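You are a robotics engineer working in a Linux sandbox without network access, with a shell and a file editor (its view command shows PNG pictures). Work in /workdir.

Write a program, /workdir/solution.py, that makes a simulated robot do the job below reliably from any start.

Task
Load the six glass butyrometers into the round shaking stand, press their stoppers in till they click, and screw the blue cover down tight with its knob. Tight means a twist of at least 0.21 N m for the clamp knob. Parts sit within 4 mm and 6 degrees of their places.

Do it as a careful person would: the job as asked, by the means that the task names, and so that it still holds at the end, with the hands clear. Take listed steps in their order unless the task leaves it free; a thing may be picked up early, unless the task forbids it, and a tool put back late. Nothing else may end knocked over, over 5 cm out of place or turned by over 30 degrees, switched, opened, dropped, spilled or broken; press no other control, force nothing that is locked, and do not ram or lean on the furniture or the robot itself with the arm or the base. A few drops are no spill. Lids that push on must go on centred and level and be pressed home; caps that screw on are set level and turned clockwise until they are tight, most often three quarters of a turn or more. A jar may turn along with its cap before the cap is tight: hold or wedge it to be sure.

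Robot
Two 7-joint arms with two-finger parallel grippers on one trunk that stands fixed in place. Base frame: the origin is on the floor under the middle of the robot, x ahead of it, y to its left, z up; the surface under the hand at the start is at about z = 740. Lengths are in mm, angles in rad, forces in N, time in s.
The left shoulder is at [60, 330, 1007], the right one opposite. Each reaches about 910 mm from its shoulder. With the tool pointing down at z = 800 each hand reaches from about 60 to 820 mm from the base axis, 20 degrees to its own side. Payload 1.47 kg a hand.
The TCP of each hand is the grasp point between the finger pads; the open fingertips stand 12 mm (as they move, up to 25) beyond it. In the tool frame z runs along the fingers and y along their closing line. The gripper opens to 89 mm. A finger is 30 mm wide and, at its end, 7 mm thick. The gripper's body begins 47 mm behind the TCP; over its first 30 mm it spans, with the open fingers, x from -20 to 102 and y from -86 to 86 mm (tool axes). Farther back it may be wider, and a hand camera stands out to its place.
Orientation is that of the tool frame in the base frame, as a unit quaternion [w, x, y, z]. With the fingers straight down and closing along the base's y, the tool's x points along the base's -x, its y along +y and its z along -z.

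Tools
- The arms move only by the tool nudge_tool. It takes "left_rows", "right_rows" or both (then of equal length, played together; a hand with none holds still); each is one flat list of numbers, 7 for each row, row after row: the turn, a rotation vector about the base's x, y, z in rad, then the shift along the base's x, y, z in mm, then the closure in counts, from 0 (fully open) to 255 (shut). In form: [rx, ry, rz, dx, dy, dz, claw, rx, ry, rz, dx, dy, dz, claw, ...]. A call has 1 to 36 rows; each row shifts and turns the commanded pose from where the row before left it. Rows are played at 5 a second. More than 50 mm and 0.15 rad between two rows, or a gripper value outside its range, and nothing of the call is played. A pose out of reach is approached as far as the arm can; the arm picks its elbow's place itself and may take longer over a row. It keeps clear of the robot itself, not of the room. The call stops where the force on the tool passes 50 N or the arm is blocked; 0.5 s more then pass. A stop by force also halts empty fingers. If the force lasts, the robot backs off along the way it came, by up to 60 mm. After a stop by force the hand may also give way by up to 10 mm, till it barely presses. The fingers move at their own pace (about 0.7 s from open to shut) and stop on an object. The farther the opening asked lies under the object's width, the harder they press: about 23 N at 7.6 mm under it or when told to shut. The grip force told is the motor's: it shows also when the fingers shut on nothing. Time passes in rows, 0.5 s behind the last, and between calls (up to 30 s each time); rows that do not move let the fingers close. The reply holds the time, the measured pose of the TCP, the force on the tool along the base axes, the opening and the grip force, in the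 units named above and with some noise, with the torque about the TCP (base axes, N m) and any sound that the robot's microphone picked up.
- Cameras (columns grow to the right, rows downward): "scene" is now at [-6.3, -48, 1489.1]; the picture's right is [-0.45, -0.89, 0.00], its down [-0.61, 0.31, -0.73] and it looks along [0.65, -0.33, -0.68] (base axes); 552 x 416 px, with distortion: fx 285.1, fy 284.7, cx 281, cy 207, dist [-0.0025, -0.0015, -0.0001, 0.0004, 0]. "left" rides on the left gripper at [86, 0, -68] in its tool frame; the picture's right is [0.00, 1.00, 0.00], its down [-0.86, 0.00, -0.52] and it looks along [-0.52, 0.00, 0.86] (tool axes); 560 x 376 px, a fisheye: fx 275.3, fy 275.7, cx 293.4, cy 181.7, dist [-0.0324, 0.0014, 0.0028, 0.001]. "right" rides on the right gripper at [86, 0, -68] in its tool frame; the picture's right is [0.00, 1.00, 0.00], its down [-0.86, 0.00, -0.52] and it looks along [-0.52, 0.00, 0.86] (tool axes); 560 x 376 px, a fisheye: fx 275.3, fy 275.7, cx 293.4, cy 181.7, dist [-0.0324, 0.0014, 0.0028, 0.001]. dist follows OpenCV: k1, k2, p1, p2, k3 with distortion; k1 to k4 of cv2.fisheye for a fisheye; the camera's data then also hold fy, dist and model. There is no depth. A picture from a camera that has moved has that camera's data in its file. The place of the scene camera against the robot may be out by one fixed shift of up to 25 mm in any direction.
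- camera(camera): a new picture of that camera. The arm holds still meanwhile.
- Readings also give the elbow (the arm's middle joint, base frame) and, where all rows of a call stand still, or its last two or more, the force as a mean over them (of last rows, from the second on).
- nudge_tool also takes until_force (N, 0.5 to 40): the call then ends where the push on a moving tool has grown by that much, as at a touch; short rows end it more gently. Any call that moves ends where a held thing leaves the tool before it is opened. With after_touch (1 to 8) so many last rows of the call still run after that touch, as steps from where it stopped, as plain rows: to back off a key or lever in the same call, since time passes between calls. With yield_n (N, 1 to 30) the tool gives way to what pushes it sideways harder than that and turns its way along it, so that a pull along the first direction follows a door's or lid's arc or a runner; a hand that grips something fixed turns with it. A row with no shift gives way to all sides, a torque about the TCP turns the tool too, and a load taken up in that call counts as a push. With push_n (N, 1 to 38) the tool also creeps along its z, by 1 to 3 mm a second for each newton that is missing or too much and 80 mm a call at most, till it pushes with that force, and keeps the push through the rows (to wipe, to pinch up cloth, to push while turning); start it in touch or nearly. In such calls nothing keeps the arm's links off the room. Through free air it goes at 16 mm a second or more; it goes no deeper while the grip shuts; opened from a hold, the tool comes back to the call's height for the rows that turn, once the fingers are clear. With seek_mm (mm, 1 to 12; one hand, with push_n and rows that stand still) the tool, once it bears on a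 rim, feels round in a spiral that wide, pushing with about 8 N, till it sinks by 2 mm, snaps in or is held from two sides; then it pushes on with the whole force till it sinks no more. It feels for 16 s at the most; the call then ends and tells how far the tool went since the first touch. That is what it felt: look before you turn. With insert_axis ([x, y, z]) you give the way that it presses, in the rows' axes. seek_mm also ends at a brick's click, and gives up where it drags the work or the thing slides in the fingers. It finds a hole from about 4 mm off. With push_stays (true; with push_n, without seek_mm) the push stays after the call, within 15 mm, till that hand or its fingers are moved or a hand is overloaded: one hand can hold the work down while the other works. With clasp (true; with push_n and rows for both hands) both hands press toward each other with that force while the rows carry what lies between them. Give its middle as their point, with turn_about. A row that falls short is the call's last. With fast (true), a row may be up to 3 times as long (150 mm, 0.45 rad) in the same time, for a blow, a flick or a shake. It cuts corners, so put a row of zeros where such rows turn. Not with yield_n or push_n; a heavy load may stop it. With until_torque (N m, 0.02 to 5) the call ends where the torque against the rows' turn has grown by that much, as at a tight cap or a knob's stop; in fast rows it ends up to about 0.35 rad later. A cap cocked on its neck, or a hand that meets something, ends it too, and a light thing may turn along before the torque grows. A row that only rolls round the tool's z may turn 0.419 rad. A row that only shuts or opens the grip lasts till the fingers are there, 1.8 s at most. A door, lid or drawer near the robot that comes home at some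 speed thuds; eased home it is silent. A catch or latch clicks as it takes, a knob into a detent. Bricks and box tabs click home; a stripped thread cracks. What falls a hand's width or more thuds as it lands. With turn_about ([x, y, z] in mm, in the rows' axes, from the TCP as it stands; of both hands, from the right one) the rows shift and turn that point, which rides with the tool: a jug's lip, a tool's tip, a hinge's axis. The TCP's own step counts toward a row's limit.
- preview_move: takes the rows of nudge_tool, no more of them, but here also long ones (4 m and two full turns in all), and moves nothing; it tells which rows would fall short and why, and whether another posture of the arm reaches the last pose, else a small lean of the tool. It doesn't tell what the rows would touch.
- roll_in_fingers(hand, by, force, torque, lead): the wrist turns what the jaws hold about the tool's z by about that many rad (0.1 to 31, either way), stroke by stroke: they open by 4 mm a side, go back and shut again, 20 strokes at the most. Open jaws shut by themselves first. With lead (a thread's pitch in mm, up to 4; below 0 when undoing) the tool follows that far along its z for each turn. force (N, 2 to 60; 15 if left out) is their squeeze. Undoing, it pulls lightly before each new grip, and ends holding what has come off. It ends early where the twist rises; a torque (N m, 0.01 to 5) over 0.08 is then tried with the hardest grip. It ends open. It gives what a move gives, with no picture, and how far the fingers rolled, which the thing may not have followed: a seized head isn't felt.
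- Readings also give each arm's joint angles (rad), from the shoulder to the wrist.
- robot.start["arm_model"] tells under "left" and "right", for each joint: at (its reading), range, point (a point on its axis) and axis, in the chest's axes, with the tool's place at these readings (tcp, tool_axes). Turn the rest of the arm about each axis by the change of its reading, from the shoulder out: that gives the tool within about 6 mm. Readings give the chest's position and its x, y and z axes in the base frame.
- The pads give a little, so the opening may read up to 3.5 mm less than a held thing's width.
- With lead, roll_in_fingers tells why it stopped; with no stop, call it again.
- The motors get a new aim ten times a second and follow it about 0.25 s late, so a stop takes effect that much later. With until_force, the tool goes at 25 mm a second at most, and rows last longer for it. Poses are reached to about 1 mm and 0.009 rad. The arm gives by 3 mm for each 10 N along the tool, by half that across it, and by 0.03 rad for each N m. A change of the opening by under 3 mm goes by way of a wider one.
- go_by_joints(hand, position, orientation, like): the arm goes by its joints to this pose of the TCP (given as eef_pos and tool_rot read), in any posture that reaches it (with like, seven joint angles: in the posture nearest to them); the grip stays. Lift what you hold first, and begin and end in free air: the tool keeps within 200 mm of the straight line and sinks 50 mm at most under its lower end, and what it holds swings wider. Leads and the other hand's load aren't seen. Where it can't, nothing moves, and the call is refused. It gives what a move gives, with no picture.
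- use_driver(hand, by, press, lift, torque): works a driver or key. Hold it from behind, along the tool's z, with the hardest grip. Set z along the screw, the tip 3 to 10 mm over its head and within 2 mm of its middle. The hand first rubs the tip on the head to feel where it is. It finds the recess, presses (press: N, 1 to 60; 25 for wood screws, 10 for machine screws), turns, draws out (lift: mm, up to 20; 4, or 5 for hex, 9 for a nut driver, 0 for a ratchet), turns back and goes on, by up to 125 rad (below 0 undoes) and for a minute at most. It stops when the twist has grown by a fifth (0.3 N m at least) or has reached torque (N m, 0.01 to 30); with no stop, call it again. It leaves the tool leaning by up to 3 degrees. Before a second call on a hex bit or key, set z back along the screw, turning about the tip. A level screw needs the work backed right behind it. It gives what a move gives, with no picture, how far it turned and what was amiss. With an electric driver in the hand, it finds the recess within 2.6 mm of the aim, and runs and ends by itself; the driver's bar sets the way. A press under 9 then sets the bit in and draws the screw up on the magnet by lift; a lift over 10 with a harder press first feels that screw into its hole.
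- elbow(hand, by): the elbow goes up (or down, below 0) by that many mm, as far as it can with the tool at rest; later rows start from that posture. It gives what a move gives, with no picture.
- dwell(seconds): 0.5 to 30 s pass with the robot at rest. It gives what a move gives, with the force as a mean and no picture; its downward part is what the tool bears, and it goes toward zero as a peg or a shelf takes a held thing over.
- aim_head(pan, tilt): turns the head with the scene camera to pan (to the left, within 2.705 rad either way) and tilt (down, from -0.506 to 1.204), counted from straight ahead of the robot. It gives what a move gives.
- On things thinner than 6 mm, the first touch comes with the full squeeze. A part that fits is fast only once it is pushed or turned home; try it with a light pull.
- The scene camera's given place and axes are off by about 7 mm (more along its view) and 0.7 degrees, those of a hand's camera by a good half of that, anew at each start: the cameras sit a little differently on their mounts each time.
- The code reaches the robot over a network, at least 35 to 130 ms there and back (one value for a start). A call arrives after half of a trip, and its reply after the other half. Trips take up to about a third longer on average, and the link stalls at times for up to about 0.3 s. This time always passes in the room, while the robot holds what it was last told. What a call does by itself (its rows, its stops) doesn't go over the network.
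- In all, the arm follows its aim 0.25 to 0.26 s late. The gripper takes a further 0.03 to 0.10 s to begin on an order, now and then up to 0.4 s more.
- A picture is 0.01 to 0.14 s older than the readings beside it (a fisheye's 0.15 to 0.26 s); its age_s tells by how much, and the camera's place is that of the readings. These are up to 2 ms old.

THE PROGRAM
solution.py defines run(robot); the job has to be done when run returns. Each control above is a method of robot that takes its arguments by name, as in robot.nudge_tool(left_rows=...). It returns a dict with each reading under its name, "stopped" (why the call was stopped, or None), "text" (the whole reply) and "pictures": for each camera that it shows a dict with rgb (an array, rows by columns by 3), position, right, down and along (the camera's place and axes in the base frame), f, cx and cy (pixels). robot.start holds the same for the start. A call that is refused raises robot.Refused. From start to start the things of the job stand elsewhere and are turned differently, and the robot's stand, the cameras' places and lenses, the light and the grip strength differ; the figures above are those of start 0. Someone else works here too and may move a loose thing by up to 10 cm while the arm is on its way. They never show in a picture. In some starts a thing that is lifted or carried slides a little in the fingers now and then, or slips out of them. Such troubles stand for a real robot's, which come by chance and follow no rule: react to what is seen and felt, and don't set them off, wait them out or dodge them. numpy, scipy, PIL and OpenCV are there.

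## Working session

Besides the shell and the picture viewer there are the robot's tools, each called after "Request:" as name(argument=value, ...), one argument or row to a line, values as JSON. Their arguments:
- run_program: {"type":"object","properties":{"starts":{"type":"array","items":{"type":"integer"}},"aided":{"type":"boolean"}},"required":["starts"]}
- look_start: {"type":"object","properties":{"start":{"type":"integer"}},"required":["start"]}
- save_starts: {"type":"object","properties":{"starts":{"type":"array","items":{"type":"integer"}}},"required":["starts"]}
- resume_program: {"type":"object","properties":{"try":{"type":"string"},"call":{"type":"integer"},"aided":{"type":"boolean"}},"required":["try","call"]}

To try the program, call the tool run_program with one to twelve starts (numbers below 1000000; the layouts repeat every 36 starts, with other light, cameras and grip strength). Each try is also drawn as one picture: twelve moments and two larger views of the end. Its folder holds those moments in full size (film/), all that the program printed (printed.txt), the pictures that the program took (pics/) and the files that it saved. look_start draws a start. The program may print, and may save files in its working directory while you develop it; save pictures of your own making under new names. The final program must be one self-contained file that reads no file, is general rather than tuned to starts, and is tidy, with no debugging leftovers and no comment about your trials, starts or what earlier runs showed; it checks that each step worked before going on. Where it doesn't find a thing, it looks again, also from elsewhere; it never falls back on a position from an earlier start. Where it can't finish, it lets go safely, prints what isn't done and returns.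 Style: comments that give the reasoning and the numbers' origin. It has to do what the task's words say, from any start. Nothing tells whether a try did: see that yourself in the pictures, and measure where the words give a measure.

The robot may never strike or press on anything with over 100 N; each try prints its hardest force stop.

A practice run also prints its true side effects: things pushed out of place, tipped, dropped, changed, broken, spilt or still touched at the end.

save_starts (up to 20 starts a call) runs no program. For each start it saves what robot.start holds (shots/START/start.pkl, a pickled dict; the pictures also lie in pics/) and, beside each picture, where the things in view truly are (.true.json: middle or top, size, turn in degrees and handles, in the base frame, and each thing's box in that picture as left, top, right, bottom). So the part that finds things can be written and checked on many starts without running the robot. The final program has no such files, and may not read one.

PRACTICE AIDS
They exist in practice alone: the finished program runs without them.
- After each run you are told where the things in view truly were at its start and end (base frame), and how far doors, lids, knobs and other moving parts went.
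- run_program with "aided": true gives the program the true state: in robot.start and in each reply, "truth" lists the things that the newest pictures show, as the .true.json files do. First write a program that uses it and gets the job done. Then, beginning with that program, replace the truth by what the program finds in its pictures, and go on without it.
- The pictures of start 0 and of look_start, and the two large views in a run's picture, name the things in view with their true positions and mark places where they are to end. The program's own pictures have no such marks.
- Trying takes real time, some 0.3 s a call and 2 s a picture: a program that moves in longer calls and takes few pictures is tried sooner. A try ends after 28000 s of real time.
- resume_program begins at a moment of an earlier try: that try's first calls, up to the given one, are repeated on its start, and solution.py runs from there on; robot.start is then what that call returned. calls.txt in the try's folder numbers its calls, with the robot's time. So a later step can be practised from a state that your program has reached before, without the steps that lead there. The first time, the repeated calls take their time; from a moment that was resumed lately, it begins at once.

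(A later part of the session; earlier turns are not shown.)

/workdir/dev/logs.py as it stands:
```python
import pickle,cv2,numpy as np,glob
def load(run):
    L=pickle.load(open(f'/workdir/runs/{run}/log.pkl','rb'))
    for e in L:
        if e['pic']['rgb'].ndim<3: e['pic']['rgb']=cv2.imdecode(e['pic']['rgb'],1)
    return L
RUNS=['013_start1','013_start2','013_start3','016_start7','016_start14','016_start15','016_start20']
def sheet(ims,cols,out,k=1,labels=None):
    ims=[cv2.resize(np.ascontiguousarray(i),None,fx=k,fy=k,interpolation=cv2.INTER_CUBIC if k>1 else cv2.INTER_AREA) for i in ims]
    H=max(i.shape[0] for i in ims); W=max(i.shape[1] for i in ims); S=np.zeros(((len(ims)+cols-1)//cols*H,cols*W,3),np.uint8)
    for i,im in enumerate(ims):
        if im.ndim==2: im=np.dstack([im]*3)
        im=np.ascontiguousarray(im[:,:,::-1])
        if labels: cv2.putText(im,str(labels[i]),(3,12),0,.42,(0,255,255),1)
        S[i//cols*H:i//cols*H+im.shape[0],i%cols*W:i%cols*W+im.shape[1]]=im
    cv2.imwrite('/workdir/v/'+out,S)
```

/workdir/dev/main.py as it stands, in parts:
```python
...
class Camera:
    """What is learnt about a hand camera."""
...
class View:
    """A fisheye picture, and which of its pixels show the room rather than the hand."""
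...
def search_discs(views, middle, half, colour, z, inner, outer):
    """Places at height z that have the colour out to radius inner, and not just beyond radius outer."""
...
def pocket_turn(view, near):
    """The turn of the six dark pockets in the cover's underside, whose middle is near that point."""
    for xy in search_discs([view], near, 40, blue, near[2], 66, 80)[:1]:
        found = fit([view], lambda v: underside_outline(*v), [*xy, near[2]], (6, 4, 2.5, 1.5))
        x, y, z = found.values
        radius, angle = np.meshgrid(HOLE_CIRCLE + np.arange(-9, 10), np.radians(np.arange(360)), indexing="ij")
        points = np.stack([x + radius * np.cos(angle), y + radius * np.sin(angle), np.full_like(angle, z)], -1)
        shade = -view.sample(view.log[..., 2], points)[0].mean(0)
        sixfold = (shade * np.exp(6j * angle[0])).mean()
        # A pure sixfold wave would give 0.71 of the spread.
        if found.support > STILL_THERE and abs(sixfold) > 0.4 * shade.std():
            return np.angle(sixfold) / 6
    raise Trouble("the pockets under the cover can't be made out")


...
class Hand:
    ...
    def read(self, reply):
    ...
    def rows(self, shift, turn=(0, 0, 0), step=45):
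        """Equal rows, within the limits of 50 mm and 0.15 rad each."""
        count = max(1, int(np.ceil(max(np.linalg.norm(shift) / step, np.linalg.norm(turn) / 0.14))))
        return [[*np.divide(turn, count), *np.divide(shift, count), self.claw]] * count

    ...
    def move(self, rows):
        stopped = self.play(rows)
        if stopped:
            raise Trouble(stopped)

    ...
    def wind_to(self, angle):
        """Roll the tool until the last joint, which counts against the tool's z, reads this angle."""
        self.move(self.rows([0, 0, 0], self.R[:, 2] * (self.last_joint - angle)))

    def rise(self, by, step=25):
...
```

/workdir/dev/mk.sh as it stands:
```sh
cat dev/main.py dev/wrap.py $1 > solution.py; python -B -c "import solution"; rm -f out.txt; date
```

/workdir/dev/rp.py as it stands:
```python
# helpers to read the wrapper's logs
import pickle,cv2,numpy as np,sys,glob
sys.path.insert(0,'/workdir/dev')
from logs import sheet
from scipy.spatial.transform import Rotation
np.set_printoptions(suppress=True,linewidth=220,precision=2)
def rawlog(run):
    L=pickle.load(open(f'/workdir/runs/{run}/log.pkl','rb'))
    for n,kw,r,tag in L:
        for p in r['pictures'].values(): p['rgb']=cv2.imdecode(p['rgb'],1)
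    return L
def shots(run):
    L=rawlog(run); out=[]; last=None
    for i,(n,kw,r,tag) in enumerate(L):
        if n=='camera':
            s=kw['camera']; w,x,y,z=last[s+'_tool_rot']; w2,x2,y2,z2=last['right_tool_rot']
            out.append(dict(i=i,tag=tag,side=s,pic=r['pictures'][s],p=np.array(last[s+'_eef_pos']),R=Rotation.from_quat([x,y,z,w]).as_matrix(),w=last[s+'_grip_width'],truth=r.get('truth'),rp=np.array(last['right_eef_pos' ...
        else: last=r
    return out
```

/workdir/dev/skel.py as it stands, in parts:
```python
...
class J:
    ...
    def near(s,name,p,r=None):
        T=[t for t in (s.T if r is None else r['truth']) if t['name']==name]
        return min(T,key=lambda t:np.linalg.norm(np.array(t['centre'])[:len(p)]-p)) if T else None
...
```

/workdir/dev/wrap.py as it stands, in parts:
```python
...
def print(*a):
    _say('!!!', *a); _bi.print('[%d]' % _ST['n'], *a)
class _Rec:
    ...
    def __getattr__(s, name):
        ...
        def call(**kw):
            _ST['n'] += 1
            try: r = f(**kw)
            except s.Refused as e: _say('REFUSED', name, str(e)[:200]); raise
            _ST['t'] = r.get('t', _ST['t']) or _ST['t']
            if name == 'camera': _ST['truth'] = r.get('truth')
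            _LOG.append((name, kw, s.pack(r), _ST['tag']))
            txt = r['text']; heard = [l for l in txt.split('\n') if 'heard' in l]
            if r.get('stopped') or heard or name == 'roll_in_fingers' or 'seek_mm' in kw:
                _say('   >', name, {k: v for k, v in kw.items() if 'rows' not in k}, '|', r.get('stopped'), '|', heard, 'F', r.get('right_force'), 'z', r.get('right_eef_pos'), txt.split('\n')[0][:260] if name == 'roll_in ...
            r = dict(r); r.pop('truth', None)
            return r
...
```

View /workdir/v/a.png

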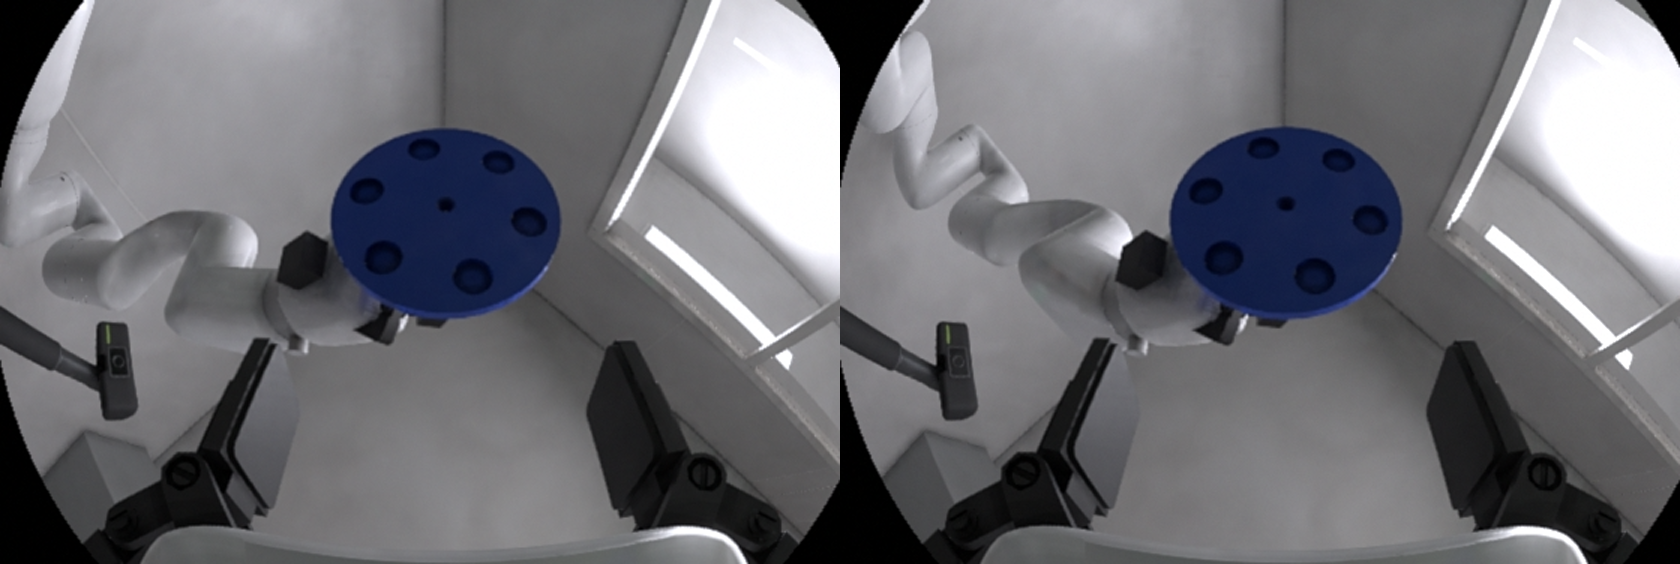

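```bash
cd /workdir; python - <<'E'
s=open('dev/main.py').read()
def rep(a,b,n=1):
    global s
    assert s.count(a)==n,(a,s.count(a))
    s=s.replace(a,b)
rep("search_discs([view], near, 40, blue, near[2], 66, 80)[:1]","search_discs([view], near, 130, blue, near[2], 66, 80)[:1]")
rep("""        \"\"\"Roll the tool until the last joint, which counts against the tool's z, reads this angle.\"\"\"
        self.move(self.rows([0, 0, 0], self.R[:, 2] * (self.last_joint - angle)))
""","""        \"\"\"Roll the tool until the last joint reads this angle; the arms count it in opposite senses.\"\"\"
        model = self.robot.start["arm_model"][self.side]
        sense = np.dot(model["axis"][6], model["tool_axes"][2])
        self.move(self.rows([0, 0, 0], self.R[:, 2] * sense * (angle - self.last_joint)))
""")
open('dev/main.py','w').write(s)
E
cd dev; python - <<'E'
from rp import *; import main; from main import *
for s in shots('018_start1'):
    if s['side']=='left':
        v=View(s['pic'],Camera(),s['p'],s['R'],s['w']); t=[t for t in s['truth'] if t['name']=='stand cover'][0]
        print(np.degrees(pocket_turn(v,np.array([540,-70,1160.]))),(t['yaw']+30)%60-30)
E
cd ..; sed -n 62,240p runs/018_start1/out.txt | grep -v "lower \|  fit Fit" | cut -c1-200 | tail -60
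```

```text
13.735358909886152 13.0
12.805825323287737 13.0
12.176930233113849 12.0
11.827906519131162 11.0
11.283764398359851 11.0
[183 247]   pick stopper [ 719.6 -244.4] R(az-20,t10)
[193 258]    = pick None top [ 719.1 -244.7  796.7] w 19.8
[193 258]   carry [ 717.1 -401.7] 1025.0 R(az-30,t10)
[195 261]    = carry None top [ 718.5 -401.3 1024.6] w 19.8
[197 262]   follow_stand view
[197 262]    = follow_stand None stand [ 665.2 -400.8] -0.8 TRUE [664.0, -402.0] -121.0
[197 262]   measure_load view
[197 262]    = measure_load True top [ 718.3 -401.3 1025.4] w 19.8 TRUE [719.0, -402.0, 1012.0] [998.0, 1025.0] tilt 0 yaw -145.0
[205 270]       > nudge_tool {'until_force': 8} | stopped in row 11 (right hand): the force on the tool changed by as much as was asked; the commanded pose now lies on the row's line, as far along as 
[207 272]  fit_stopper
[207 272]   pick stopper [ 682.8 -207.6] R(az-20,t10)
[217 283]    = pick None top [ 682.4 -207.1  796.7] w 20.0
[217 283]   carry [ 690.6 -446.2] 1025.0 R(az-70,t10)
[219 287]    = carry None top [ 690.2 -444.  1023. ] w 20.0
[221 288]   follow_stand view
[221 288]    = follow_stand None stand [ 664.8 -400.7] -0.7 TRUE [664.0, -402.0] -121.0
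[221 288]   measure_load view
[221 288]    = measure_load True top [ 690.2 -444.  1025.8] w 20.0 TRUE [690.0, -445.0, 1012.0] [999.0, 1025.0] tilt 1 yaw 175.0
[225 294]       > nudge_tool {'until_force': 8} | stopped in row 12 (right hand): the force on the tool changed by as much as was asked; the commanded pose now lies on the row's line, as far along as 
[227 296]  fit_stopper
[227 296]   pick stopper [ 761.8 -202. ] R(az-20,t10)
[237 309]    = pick None top [ 762.1 -202.4  795.2] w 20.2
[237 309]   carry [ 691.3 -355.9] 1025.0 R(az-60,t10)
[239 313]    = carry None top [ 691.3 -356.1 1024.5] w 20.2
[241 314]   follow_stand view
[241 314]    = follow_stand None stand [ 664.7 -400.9] -0.9 TRUE [664.0, -402.0] -121.0
[241 314]   measure_load view
[241 314]    = measure_load True top [ 691.4 -356.5 1026.2] w 20.2 TRUE [691.0, -357.0, 1012.0] [999.0, 1025.0] tilt 0 yaw -175.0
[245 319]       > nudge_tool {'until_force': 8} | stopped in row 11 (right hand): the force on the tool changed by as much as was asked; the commanded pose now lies on the row's line, as far along as 
[247 321]  fit_stopper
[247 321]   pick stopper [ 646.1 -170.8] R(az-20,t10)
[257 334]    = pick None top [ 645.2 -170.4  797.1] w 20.6
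[257 334]   carry [ 638.  -445.5] 1025.0 R(az0,t10)
[259 338]    = carry None top [ 637.1 -446.1 1023.7] w 20.6
[261 339]   follow_stand view
[261 339]    = follow_stand None stand [ 664.8 -400.8] -0.6 TRUE [664.0, -402.0] -121.0
[261 339]   measure_load view
[261 339]    = measure_load True top [ 637.8 -444.7 1024.9] w 20.6 TRUE [638.0, -446.0, 1012.0] [998.0, 1026.0] tilt 5 yaw -115.0
[266 344]       > nudge_tool {'until_force': 8} | stopped in row 6 (right hand): the force on the tool changed by as much as was asked; the commanded pose now lies on the row's line, as far along as t
[267 346]      > nudge_tool {'push_n': 12, 'seek_mm': 4, 'insert_axis': [0, 0, -1]} | stopped in row 2 (right hand): it sank and bears again, or is held from two sides; the commanded pose is now the m
[269 348]  fit_stopper
[269 348]   pick stopper [ 725.1 -165.2] R(az-20,t10)
[280 362]    = pick None top [ 724.  -166.1  797.1] w 20.0
[280 362]   carry [ 639.3 -355.5] 1025.0 R(az-20,t10)
[282 366]    = carry None top [ 639.5 -354.  1027. ] w 20.0
[284 367]   follow_stand view
[284 367]    = follow_stand None stand [ 664.7 -401. ] -0.9 TRUE [664.0, -402.0] -121.0
[284 367]   measure_load view
[284 367]    = measure_load True top [ 639.4 -354.1 1026.8] w 20.0 TRUE [640.0, -355.0, 1014.0] [1001.0, 1028.0] tilt 1 yaw -134.0
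[289 374]       > nudge_tool {'until_force': 8} | stopped in row 12 (right hand): the force on the tool changed by as much as was asked; the commanded pose now lies on the row's line, as far along as 
[291 376]  fit_stopper
[291 376]   pick stopper [ 688.3 -128.5] R(az-20,t10)
[303 389]    = pick None top [ 687.1 -129.   797.3] w 19.9
[303 389]   carry [ 612.7 -400.2] 1025.0 R(az-60,t10)
[305 393]    = carry None top [ 611.9 -402.4 1025.9] w 19.9
[307 394]   follow_stand view
[307 394]    = follow_stand None stand [ 664.8 -400.6] -0.8 TRUE [664.0, -402.0] -121.0
[307 394]   measure_load view
[307 394]    = measure_load True top [ 612.2 -402.2 1027.7] w 19.9 TRUE [612.0, -403.0, 1013.0] [1000.0, 1026.0] tilt 1 yaw -175.0
[312 400]       > nudge_tool {'until_force': 8} | stopped in row 11 (right hand): the force on the tool changed by as much as was asked; the commanded pose now lies on the row's line, as far along as 
```

```bash
cd /workdir; python - <<'E'
s=open('dev/wrap.py').read()
s=s.replace("'|', r.get('stopped'), '|', heard, 'F'","'|', (r.get('stopped') or '').split(';')[0].replace('the force on the tool changed by as much as was asked','touch').replace('stopped in ','').replace(' (right hand)',''), '|', heard, 'F'")
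s=s.replace(", txt.split('\\n')[0][:260] if name == 'roll_in_fingers' or 'seek_mm' in kw else '')",", [l[:200] for l in txt.split('\\n') if not l.startswith(('t:', 'left_', 'right_', 'chest', 'head', 'stopped', 'heard'))] if name == 'roll_in_fingers' or 'seek_mm' in kw else '')")
open('dev/wrap.py','w').write(s)
E
sh dev/mk.sh
```

```text
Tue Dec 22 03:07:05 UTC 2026
```

Request:
run_program(
  starts=[1,5,6,9],
  aided=true,
)

```text
start 1: the program ran to its end; ended at 667 s after 395 calls; force stops 0; side effects: none; picture: runs/019_start1/film.png
truly, at the start (base frame, mm): shaking stand middle [664.0, -402.0, 865.0], turned -121.0 degrees; butyrometer middle [502.0, -446.0, 841.0], turned -135.0 degrees; butyrometer middle [442.0, -506.0, 841.0], turned -135.0 degrees; butyrometer middle [555.0, -499.0, 841.0], turned -135.0 degrees; butyrometer middle [495.0, -559.0, 841.0], turned -135.0 degrees; butyrometer middle [608.0, -552.0, 841.0], turned -135.0 degrees; butyrometer middle [548.0, -612.0, 841.0], turned -135.0 degrees; stand cover middle [838.0, -294.0, 755.0], turned -146.0 degrees; rubber stopper middle [646.0, -172.0, 759.0], turned -135.0 degrees; rubber stopper middle [688.0, -130.0, 759.0], turned -135.0 degrees; rubber stopper middle [682.0, -209.0, 759.0], turned -135.0 degrees; rubber stopper middle [725.0, -166.0, 759.0], turned -135.0 degrees; rubber stopper middle [719.0, -246.0, 759.0], turned -135.0 degrees; rubber stopper middle [762.0, -203.0, 759.0], turned -135.0 degrees; clamp knob middle [818.0, -116.0, 751.0], turned -129.0 degrees
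truly, at the end (base frame, mm): shaking stand middle [664.0, -402.0, 865.0], turned -121.0 degrees; butyrometer middle [640.0, -357.0, 841.0], turned -126.0 degrees; butyrometer middle [637.0, -446.0, 841.0], turned -115.0 degrees; butyrometer middle [692.0, -357.0, 841.0], turned -75.0 degrees; butyrometer middle [689.0, -447.0, 841.0], turned -175.0 degrees; butyrometer middle [717.0, -404.0, 841.0], turned -126.0 degrees; butyrometer middle [612.0, -401.0, 841.0], turned -175.0 degrees; stand cover middle [665.0, -402.0, 960.0], turned -122.0 degrees; rubber stopper middle [637.0, -446.0, 937.0], turned -115.0 degrees; rubber stopper middle [612.0, -401.0, 937.0], turned -176.0 degrees; rubber stopper middle [689.0, -447.0, 937.0], turned 174.0 degrees; rubber stopper middle [640.0, -357.0, 937.0], turned -136.0 degrees; rubber stopper middle [717.0, -404.0, 937.0], turned -146.0 degrees; rubber stopper middle [692.0, -357.0, 937.0], turned -175.0 degrees; clamp knob middle [664.0, -402.0, 987.0], turned -106.0 degrees
[395] Done: six butyrometers loaded and stoppered, the cover on and its knob tight.

start 5: the program ran to its end; ended at 670 s after 398 calls; force stops 0; side effects: none; picture: runs/019_start5/film.png
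truly, at the start (base frame, mm): shaking stand middle [682.0, -418.0, 865.0], turned -157.0 degrees; butyrometer middle [502.0, -446.0, 841.0], turned -135.0 degrees; butyrometer middle [442.0, -506.0, 841.0], turned -135.0 degrees; butyrometer middle [555.0, -499.0, 841.0], turned -135.0 degrees; butyrometer middle [495.0, -559.0, 841.0], turned -135.0 degrees; butyrometer middle [608.0, -552.0, 841.0], turned -135.0 degrees; butyrometer middle [548.0, -612.0, 841.0], turned -135.0 degrees; stand cover middle [823.0, -291.0, 755.0], turned -138.0 degrees; rubber stopper middle [646.0, -172.0, 759.0], turned -135.0 degrees; rubber stopper middle [688.0, -130.0, 759.0], turned -135.0 degrees; rubber stopper middle [682.0, -209.0, 759.0], turned -135.0 degrees; rubber stopper middle [725.0, -166.0, 759.0], turned -135.0 degrees; rubber stopper middle [719.0, -246.0, 759.0], turned -135.0 degrees; rubber stopper middle [762.0, -203.0, 759.0], turned -135.0 degrees; clamp knob middle [903.0, -175.0, 751.0], turned -163.0 degrees
truly, at the end (base frame, mm): shaking stand middle [681.0, -418.0, 865.0], turned -157.0 degrees; butyrometer middle [724.0, -449.0, 841.0], turned -144.0 degrees; butyrometer middle [633.0, -439.0, 841.0], turned -154.0 degrees; butyrometer middle [729.0, -397.0, 841.0], turned -95.0 degrees; butyrometer middle [640.0, -386.0, 841.0], turned -94.0 degrees; butyrometer middle [687.0, -366.0, 841.0], turned -155.0 degrees; butyrometer middle [675.0, -469.0, 841.0], turned -84.0 degrees; stand cover middle [681.0, -418.0, 960.0], turned -156.0 degrees; rubber stopper middle [687.0, -366.0, 937.0], turned -155.0 degrees; rubber stopper middle [640.0, -386.0, 937.0], turned -126.0 degrees; rubber stopper middle [729.0, -397.0, 937.0], turned -135.0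 degrees; rubber stopper middle [633.0, -439.0, 937.0], turned -125.0 degrees; rubber stopper middle [724.0, -449.0, 937.0], turned -125.0 degrees; rubber stopper middle [675.0, -469.0, 937.0], turned -85.0 degrees; clamp knob middle [681.0, -418.0, 987.0], turned -154.0 degrees
[398] Done: six butyrometers loaded and stoppered, the cover on and its knob tight.

start 6: the program ran to its end; ended at 725 s after 476 calls; force stops 0; side effects: none; picture: runs/019_start6/film.png
truly, at the start (base frame, mm): shaking stand middle [670.0, -383.0, 865.0], turned -142.0 degrees; butyrometer middle [502.0, -446.0, 841.0], turned -135.0 degrees; butyrometer middle [442.0, -506.0, 841.0], turned -135.0 degrees; butyrometer middle [555.0, -499.0, 841.0], turned -135.0 degrees; butyrometer middle [495.0, -559.0, 841.0], turned -135.0 degrees; butyrometer middle [608.0, -552.0, 841.0], turned -135.0 degrees; butyrometer middle [548.0, -612.0, 841.0], turned -135.0 degrees; stand cover middle [846.0, -298.0, 755.0], turned -128.0 degrees; rubber stopper middle [646.0, -172.0, 759.0], turned -135.0 degrees; rubber stopper middle [688.0, -130.0, 759.0], turned -135.0 degrees; rubber stopper middle [682.0, -209.0, 759.0], turned -135.0 degrees; rubber stopper middle [725.0, -166.0, 759.0], turned -135.0 degrees; rubber stopper middle [719.0, -246.0, 759.0], turned -135.0 degrees; rubber stopper middle [762.0, -203.0, 759.0], turned -135.0 degrees; clamp knob middle [770.0, -98.0, 751.0], turned -139.0 degrees
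truly, at the end (base frame, mm): shaking stand middle [670.0, -383.0, 865.0], turned -142.0 degrees; butyrometer middle [719.0, -403.0, 841.0], turned -134.0 degrees; butyrometer middle [678.0, -435.0, 841.0], turned -75.0 degrees; butyrometer middle [710.0, -351.0, 841.0], turned -94.0 degrees; butyrometer middle [622.0, -364.0, 841.0], turned -85.0 degrees; butyrometer middle [662.0, -331.0, 841.0], turned -145.0 degrees; butyrometer middle [629.0, -415.0, 841.0], turned -135.0 degrees; stand cover middle [670.0, -383.0, 960.0], turned -82.0 degrees; rubber stopper middle [662.0, -331.0, 937.0], turned -156.0 degrees; rubber stopper middle [622.0, -364.0, 937.0], turned -75.0 degrees; rubber stopper middle [710.0, -351.0, 937.0], turned -56.0 degrees; rubber stopper middle [629.0, -415.0, 937.0], turned -135.0 degrees; rubber stopper middle [719.0, -403.0, 937.0], turned -104.0 degrees; rubber stopper middle [678.0, -435.0, 937.0], turned -75.0 degrees; clamp knob middle [670.0, -383.0, 987.0], turned -138.0 degrees
[476] Done: six butyrometers loaded and stoppered, the cover on and its knob tight.

start 9: the program ran to its end; ended at 725 s after 453 calls; force stops 0; side effects: none; picture: runs/019_start9/film.png
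truly, at the start (base frame, mm): shaking stand middle [691.0, -426.0, 865.0], turned -147.0 degrees; butyrometer middle [502.0, -446.0, 841.0], turned -135.0 degrees; butyrometer middle [442.0, -506.0, 841.0], turned -135.0 degrees; butyrometer middle [555.0, -499.0, 841.0], turned -135.0 degrees; butyrometer middle [495.0, -559.0, 841.0], turned -135.0 degrees; butyrometer middle [608.0, -552.0, 841.0], turned -135.0 degrees; butyrometer middle [548.0, -612.0, 841.0], turned -135.0 degrees; stand cover middle [867.0, -249.0, 755.0], turned -138.0 degrees; rubber stopper middle [646.0, -172.0, 759.0], turned -135.0 degrees; rubber stopper middle [688.0, -130.0, 759.0], turned -135.0 degrees; rubber stopper middle [682.0, -209.0, 759.0], turned -135.0 degrees; rubber stopper middle [725.0, -166.0, 759.0], turned -135.0 degrees; rubber stopper middle [719.0, -246.0, 759.0], turned -135.0 degrees; rubber stopper middle [762.0, -203.0, 759.0], turned -135.0 degrees; clamp knob middle [720.0, -91.0, 751.0], turned -136.0 degrees
truly, at the end (base frame, mm): shaking stand middle [691.0, -426.0, 865.0], turned -147.0 degrees; butyrometer middle [688.0, -375.0, 841.0], turned -143.0 degrees; butyrometer middle [647.0, -454.0, 841.0], turned -144.0 degrees; butyrometer middle [737.0, -450.0, 841.0], turned -144.0 degrees; butyrometer middle [694.0, -478.0, 841.0], turned -85.0 degrees; butyrometer middle [735.0, -398.0, 841.0], turned 176.0 degrees; butyrometer middle [644.0, -402.0, 841.0], turned -84.0 degrees; stand cover middle [691.0, -427.0, 960.0], turned -147.0 degrees; rubber stopper middle [688.0, -375.0, 937.0], turned -144.0 degrees; rubber stopper middle [644.0, -402.0, 937.0], turned -174.0 degrees; rubber stopper middle [735.0, -398.0, 937.0], turned -125.0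 degrees; rubber stopper middle [647.0, -454.0, 937.0], turned -135.0 degrees; rubber stopper middle [737.0, -450.0, 937.0], turned -135.0 degrees; rubber stopper middle [694.0, -478.0, 937.0], turned -85.0 degrees; clamp knob middle [691.0, -426.0, 987.0], turned -156.0 degrees
[453] Done: six butyrometers loaded and stoppered, the cover on and its knob tight.
```

```bash
cd /workdir; awk '/fit_cover/{c++} c>=1' runs/019_start1/out.txt | cut -c1-420 | tail -62; for s in 5 6 9; do echo == $s; awk '/fit_cover/{c++} c>=1' runs/019_start$s/out.txt | grep -E "= (lower|height_of|stopper_h|measure)|pocket|roll_in|seek" | cut -c1-190; done
```

```text
[325 418]      fit Fit([ 665.4 -401.7   -0. ] 0.69 220)
[325 418]   carry [ 664.8 -400.7   -0. ] 1040.0 R(az-15,t50)
[326 421]    = carry None top [ 664.5 -399.2 1040.9] w 30.9
[328 422]   measure_load view
[328 422]      fit Fit([ 664.7 -399.5 1040.6] 0.90 73)
[328 422]    = measure_load True top [ 664.7 -399.5 1040.6] w 30.9 TRUE [665.0, -400.0, 1026.0] [1011.0, 1042.0] tilt 0 yaw -121.0
[328 422]   thread_on 1020.0 983.5 968.5
[330 424]    lower 968.5 1.5 7
[331 428]        > nudge_tool {'until_force': 7} | row 17: touch | [] F [-1.4, 1.1, -0.1] z [657.9, -399.9, 1011.5] 
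[331 428]     = lower True top [ 665.1 -402.1 1003.4] w 30.4
[331 428]    lower 968.5 1.5 7
[332 433]        > nudge_tool {'until_force': 7} | row 23: touch | [] F [0.2, 0.7, 1.0] z [657.1, -399.6, 982.9] 
[332 433]     = lower True top [ 664.4 -401.8  974.9] w 30.4
[332 433]    = thread_on None top [ 664.4 -401.8  974.9] w 30.4
[334 434]   measure_load view
[334 434]      fit Fit([ 664.2 -401.3  975.3] 0.97 73)
[334 434]    = measure_load True top [ 664.2 -401.3  975.3] w 30.4 TRUE [665.0, -402.0, 961.0] [945.0, 976.0] tilt 1 yaw -122.0
[336 437]   height_of cover 975.5
[338 438]      fit Fit([ 664.5 -401.3  975.5] 0.95 77)
[338 438]    = height_of 975.5
[338 438]  set_knob
[338 438]   pick knob [ 818.9 -114.4] R(az-20,t40)
[344 444]      fit Fit([ 818.1 -115.1] 1.00 52)
[344 444]      fit Fit([ 818.1 -115.1] 1.00 52)
[344 444]      fit Fit([ 818.1 -115.1] 1.00 52)
[348 449]    = pick None top [ 818.  -115.3  787.2] w 31.6
[348 449]   set_down [ 648. -250.] R(az20,t40)
[349 450]    carry [ 648. -250.] 783.0 R(az20,t40) 1040.0
[353 456]     = carry None top [ 647.4 -249.4  783.3] w 31.6
[356 458]    lower 757.0 1.5 3
[357 462]        > nudge_tool {'until_force': 3} | row 14: touch | [] F [0.6, -0.2, 0.1] z [645.0, -251.9, 775.0] 
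[357 462]     = lower True top [ 648.4 -250.1  762.1] w 31.6
[359 464]   pick knob [ 648. -250.] R(az60,t0)
[365 471]      fit Fit([ 648.9 -249.9] 1.00 57)
[365 471]      fit Fit([ 648.9 -249.9] 1.00 57)
[370 476]    = pick None top [ 648.4 -249.5  788.1] w 31.0
[370 476]   carry [ 664.8 -400.7   -0. ] 1021.0 R(az60,t0) 1035.0
[374 483]    = carry None top [ 664.9 -400.3 1020.7] w 31.0
[376 484]   follow_stand view
[376 484]      fit Fit([ 665.2 -401.1] 0.80 99)
[376 484]    = follow_stand None stand [ 665.2 -401.1] -1.0 TRUE [664.0, -402.0] -121.0
[376 484]   measure_load view
[376 484]      fit Fit([1021.9] 0.57 49)
[376 484]    = measure_load True top [ 664.9 -400.5 1021.9] w 31.0 TRUE [665.0, -401.0, 1009.0] [998.0, 1021.0] tilt 0 yaw -88.0
[376 484]   thread_on 1013.0 1008.5 1000.0
[382 489]    lower 1000.0 1.5 7
[383 491]        > nudge_tool {'until_force': 7} | row 8: touch | [] F [0.0, 0.2, 0.8] z [665.6, -401.7, 1020.9] 
[383 491]     = lower True top [ 665.2 -401.6 1013.7] w 31.0
[384 508]       > nudge_tool {'push_n': 9, 'seek_mm': 3, 'insert_axis': [0, 0, -1]} |  | [] F [4.1, -3.6, 7.0] z [664.2, -401.6, 1013.9] ["right joints allow a turn about the tool's z of: [4.712, -1.745]", 'the right tool went since the first touch: [-0.8, 0.0, -5.0]']
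[384 508]    lower 1000.0 1.5 7
[385 510]        > nudge_tool {'until_force': 7} | row 5: touch | [] F [0.9, 0.5, 0.1] z [664.2, -401.7, 1013.9] 
[385 510]     = lower True top [ 663.7 -401.6 1006.7] w 31.0
[385 510]    = thread_on None top [ 663.7 -401.6 1006.7] w 31.0
[385 510]   screw_down
[386 574]       > roll_in_fingers {'hand': 'right', 'by': 25, 'lead': 1.25, 'torque': 0.29} |  | [] F [-0.2, -0.1, -0.2] z [664.5, -402.0, 1010.8] ['fingers rolled: 20.071', 'strokes: 7']
[387 634]       > roll_in_fingers {'hand': 'right', 'by': 25, 'lead': 1.25, 'torque': 0.29} |  | [] F [-0.1, 0.6, -1.1] z [664.3, -401.8, 1009.5] ['fingers rolled: 15.708', 'strokes: 6']
[388 658]       > roll_in_fingers {'hand': 'right', 'by': 25, 'lead': 1.25, 'torque': 0.29} | the twist at the wrist rose to the torque asked for | [] F [-0.3, 0.4, 0.3] z [664.0, -401.3, 1009.7] ['fingers rolled: 1.937', 'strokes: 3']
[391 663]    height_of knob 998.5
[393 664]       fit Fit([ 664.6 -401.3  998.9] 0.95 63)
[393 664]     = height_of 998.9
[393 664]  withdraw
[395 667]  !!! Done: six butyrometers loaded and stoppered, the cover on and its knob tight.
== 5
[318 422]    = stopper_heights [950.8 950.8 950.6 950.5 950.6 951.2] stand [ 681.2 -417.6] 23.4 TRUE [682.0, -418.0] -157.0
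[331 438]    = measure_load True top [ 541.2  -70.3 1190.8] w 29.6 TRUE [542.0, -71.0, 1176.0] [1160.0, 1191.0] tilt 0 yaw -111.0
[333 439]     pocket 8.35
[336 444]    = measure_load True top [ 681.7 -416.9 1038.9] w 29.6 TRUE [683.0, -417.0, 1024.0] [1009.0, 1039.0] tilt 0 yaw -156.0
[340 455]     = lower True top [ 680.8 -417.   975.2] w 29.6
[342 456]    = measure_load True top [ 680.7 -417.4  975.4] w 29.6 TRUE [681.0, -417.0, 961.0] [945.0, 976.0] tilt 0 yaw -156.0
[346 459]    = height_of 975.6
[364 484]     = lower True top [ 648.  -250.1  763.2] w 31.6
[385 507]    = measure_load True top [ 681.5 -417.1 1021.8] w 31.8 TRUE [681.0, -417.0, 1009.0] [998.0, 1021.0] tilt 0 yaw -143.0
[388 511]     = lower True top [ 681.6 -418.2 1007.1] w 31.8
[389 575]       > roll_in_fingers {'hand': 'right', 'by': 25, 'lead': 1.25, 'torque': 0.29} |  | [] F [-0.1, 0.0, -0.5] z [681.6, -418.0, 1009.7] ['fingers rolled: 19.722', 'strokes: 7']
[390 636]       > roll_in_fingers {'hand': 'right', 'by': 25, 'lead': 1.25, 'torque': 0.29} |  | [] F [-0.5, 0.4, 0.6] z [681.6, -417.9, 1007.5] ['fingers rolled: 15.708', 'strokes: 6']
[391 660]       > roll_in_fingers {'hand': 'right', 'by': 25, 'lead': 1.25, 'torque': 0.29} | the twist at the wrist rose to the torque asked for | [] F [-0.4, 1.0, 0.6] z [681.3, -417.9, 10
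[396 667]     = height_of 998.9
== 6
[383 465]    = stopper_heights [951.3 950.8 950.8 951.  950.4 950.6] stand [ 670.2 -383.8] -21.7 TRUE [670.0, -383.0] -142.0
[400 485]    = measure_load True top [ 538.6  -71.3 1189.7] w 32.1 TRUE [539.0, -70.0, 1175.0] [1158.0, 1191.0] tilt 1 yaw -87.0
[402 486]     pocket -27.41
[405 491]    = measure_load True top [ 671.  -383.1 1042.2] w 32.1 TRUE [671.0, -383.0, 1027.0] [1012.0, 1043.0] tilt 0 yaw -82.0
[409 502]     = lower True top [ 669.3 -383.6  975.4] w 32.1
[411 503]    = measure_load True top [ 669.3 -383.8  975.8] w 32.1 TRUE [669.0, -383.0, 961.0] [945.0, 976.0] tilt 0 yaw -82.0
[415 507]    = height_of 975.7
[435 534]     = lower True top [ 599.4 -200.1  763.1] w 31.4
[460 560]    = measure_load True top [ 670.6 -383.8 1022.4] w 31.3 TRUE [671.0, -383.0, 1010.0] [998.0, 1021.0] tilt 0 yaw -119.0
[466 566]     = lower True top [ 669.5 -384.3 1007.1] w 31.3
[467 629]       > roll_in_fingers {'hand': 'right', 'by': 25, 'lead': 1.25, 'torque': 0.29} |  | [] F [0.8, 0.9, -0.8] z [669.7, -383.5, 1011.6] ['fingers rolled: 19.024', 'strokes: 7']
[468 691]       > roll_in_fingers {'hand': 'right', 'by': 25, 'lead': 1.25, 'torque': 0.29} |  | [] F [-0.7, 0.3, -0.1] z [669.5, -383.3, 1009.3] ['fingers rolled: 15.882', 'strokes: 6']
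[469 716]       > roll_in_fingers {'hand': 'right', 'by': 25, 'lead': 1.25, 'torque': 0.29} | the twist at the wrist rose to the torque asked for | [] F [0.0, -0.2, -0.7] z [669.9, -382.9, 1
[474 722]     = height_of 999.1
== 9
[389 494]    = stopper_heights [950.5 950.8 951.  950.7 950.6 950.9] stand [ 691.  -425.2] -27.4 TRUE [691.0, -426.0] -147.0
[406 515]    = measure_load True top [ 538.3  -71.8 1189.5] w 31.7 TRUE [538.0, -72.0, 1175.0] [1159.0, 1190.0] tilt 0 yaw -128.0
[408 516]     pocket -7.56
[411 520]    = measure_load True top [ 689.3 -421.9 1039.2] w 31.7 TRUE [690.0, -423.0, 1024.0] [1009.0, 1040.0] tilt 0 yaw -148.0
[417 533]     = lower True top [ 691.  -425.5  975.4] w 31.7
[419 534]    = measure_load True top [ 691.3 -425.3  975.3] w 31.7 TRUE [691.0, -426.0, 960.0] [945.0, 976.0] tilt 0 yaw -148.0
[423 537]    = height_of 975.5
[441 562]    = measure_load True top [ 691.1 -425.1 1021.5] w 31.5 TRUE [691.0, -426.0, 1009.0] [997.0, 1020.0] tilt 0 yaw -136.0
[443 566]     = lower True top [ 691.1 -425.1 1007.1] w 31.5
[444 630]       > roll_in_fingers {'hand': 'right', 'by': 25, 'lead': 1.25, 'torque': 0.29} |  | [] F [0.4, 0.4, -0.3] z [690.5, -426.2, 1010.6] ['fingers rolled: 19.722', 'strokes: 7']
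[445 691]       > roll_in_fingers {'hand': 'right', 'by': 25, 'lead': 1.25, 'torque': 0.29} |  | [] F [-0.1, 1.0, 0.6] z [691.1, -426.0, 1009.3] ['fingers rolled: 15.882', 'strokes: 6']
[446 715]       > roll_in_fingers {'hand': 'right', 'by': 25, 'lead': 1.25, 'torque': 0.29} | the twist at the wrist rose to the torque asked for | [] F [0.5, -0.5, -0.4] z [691.2, -426.4, 1
[451 722]     = height_of 998.5
```

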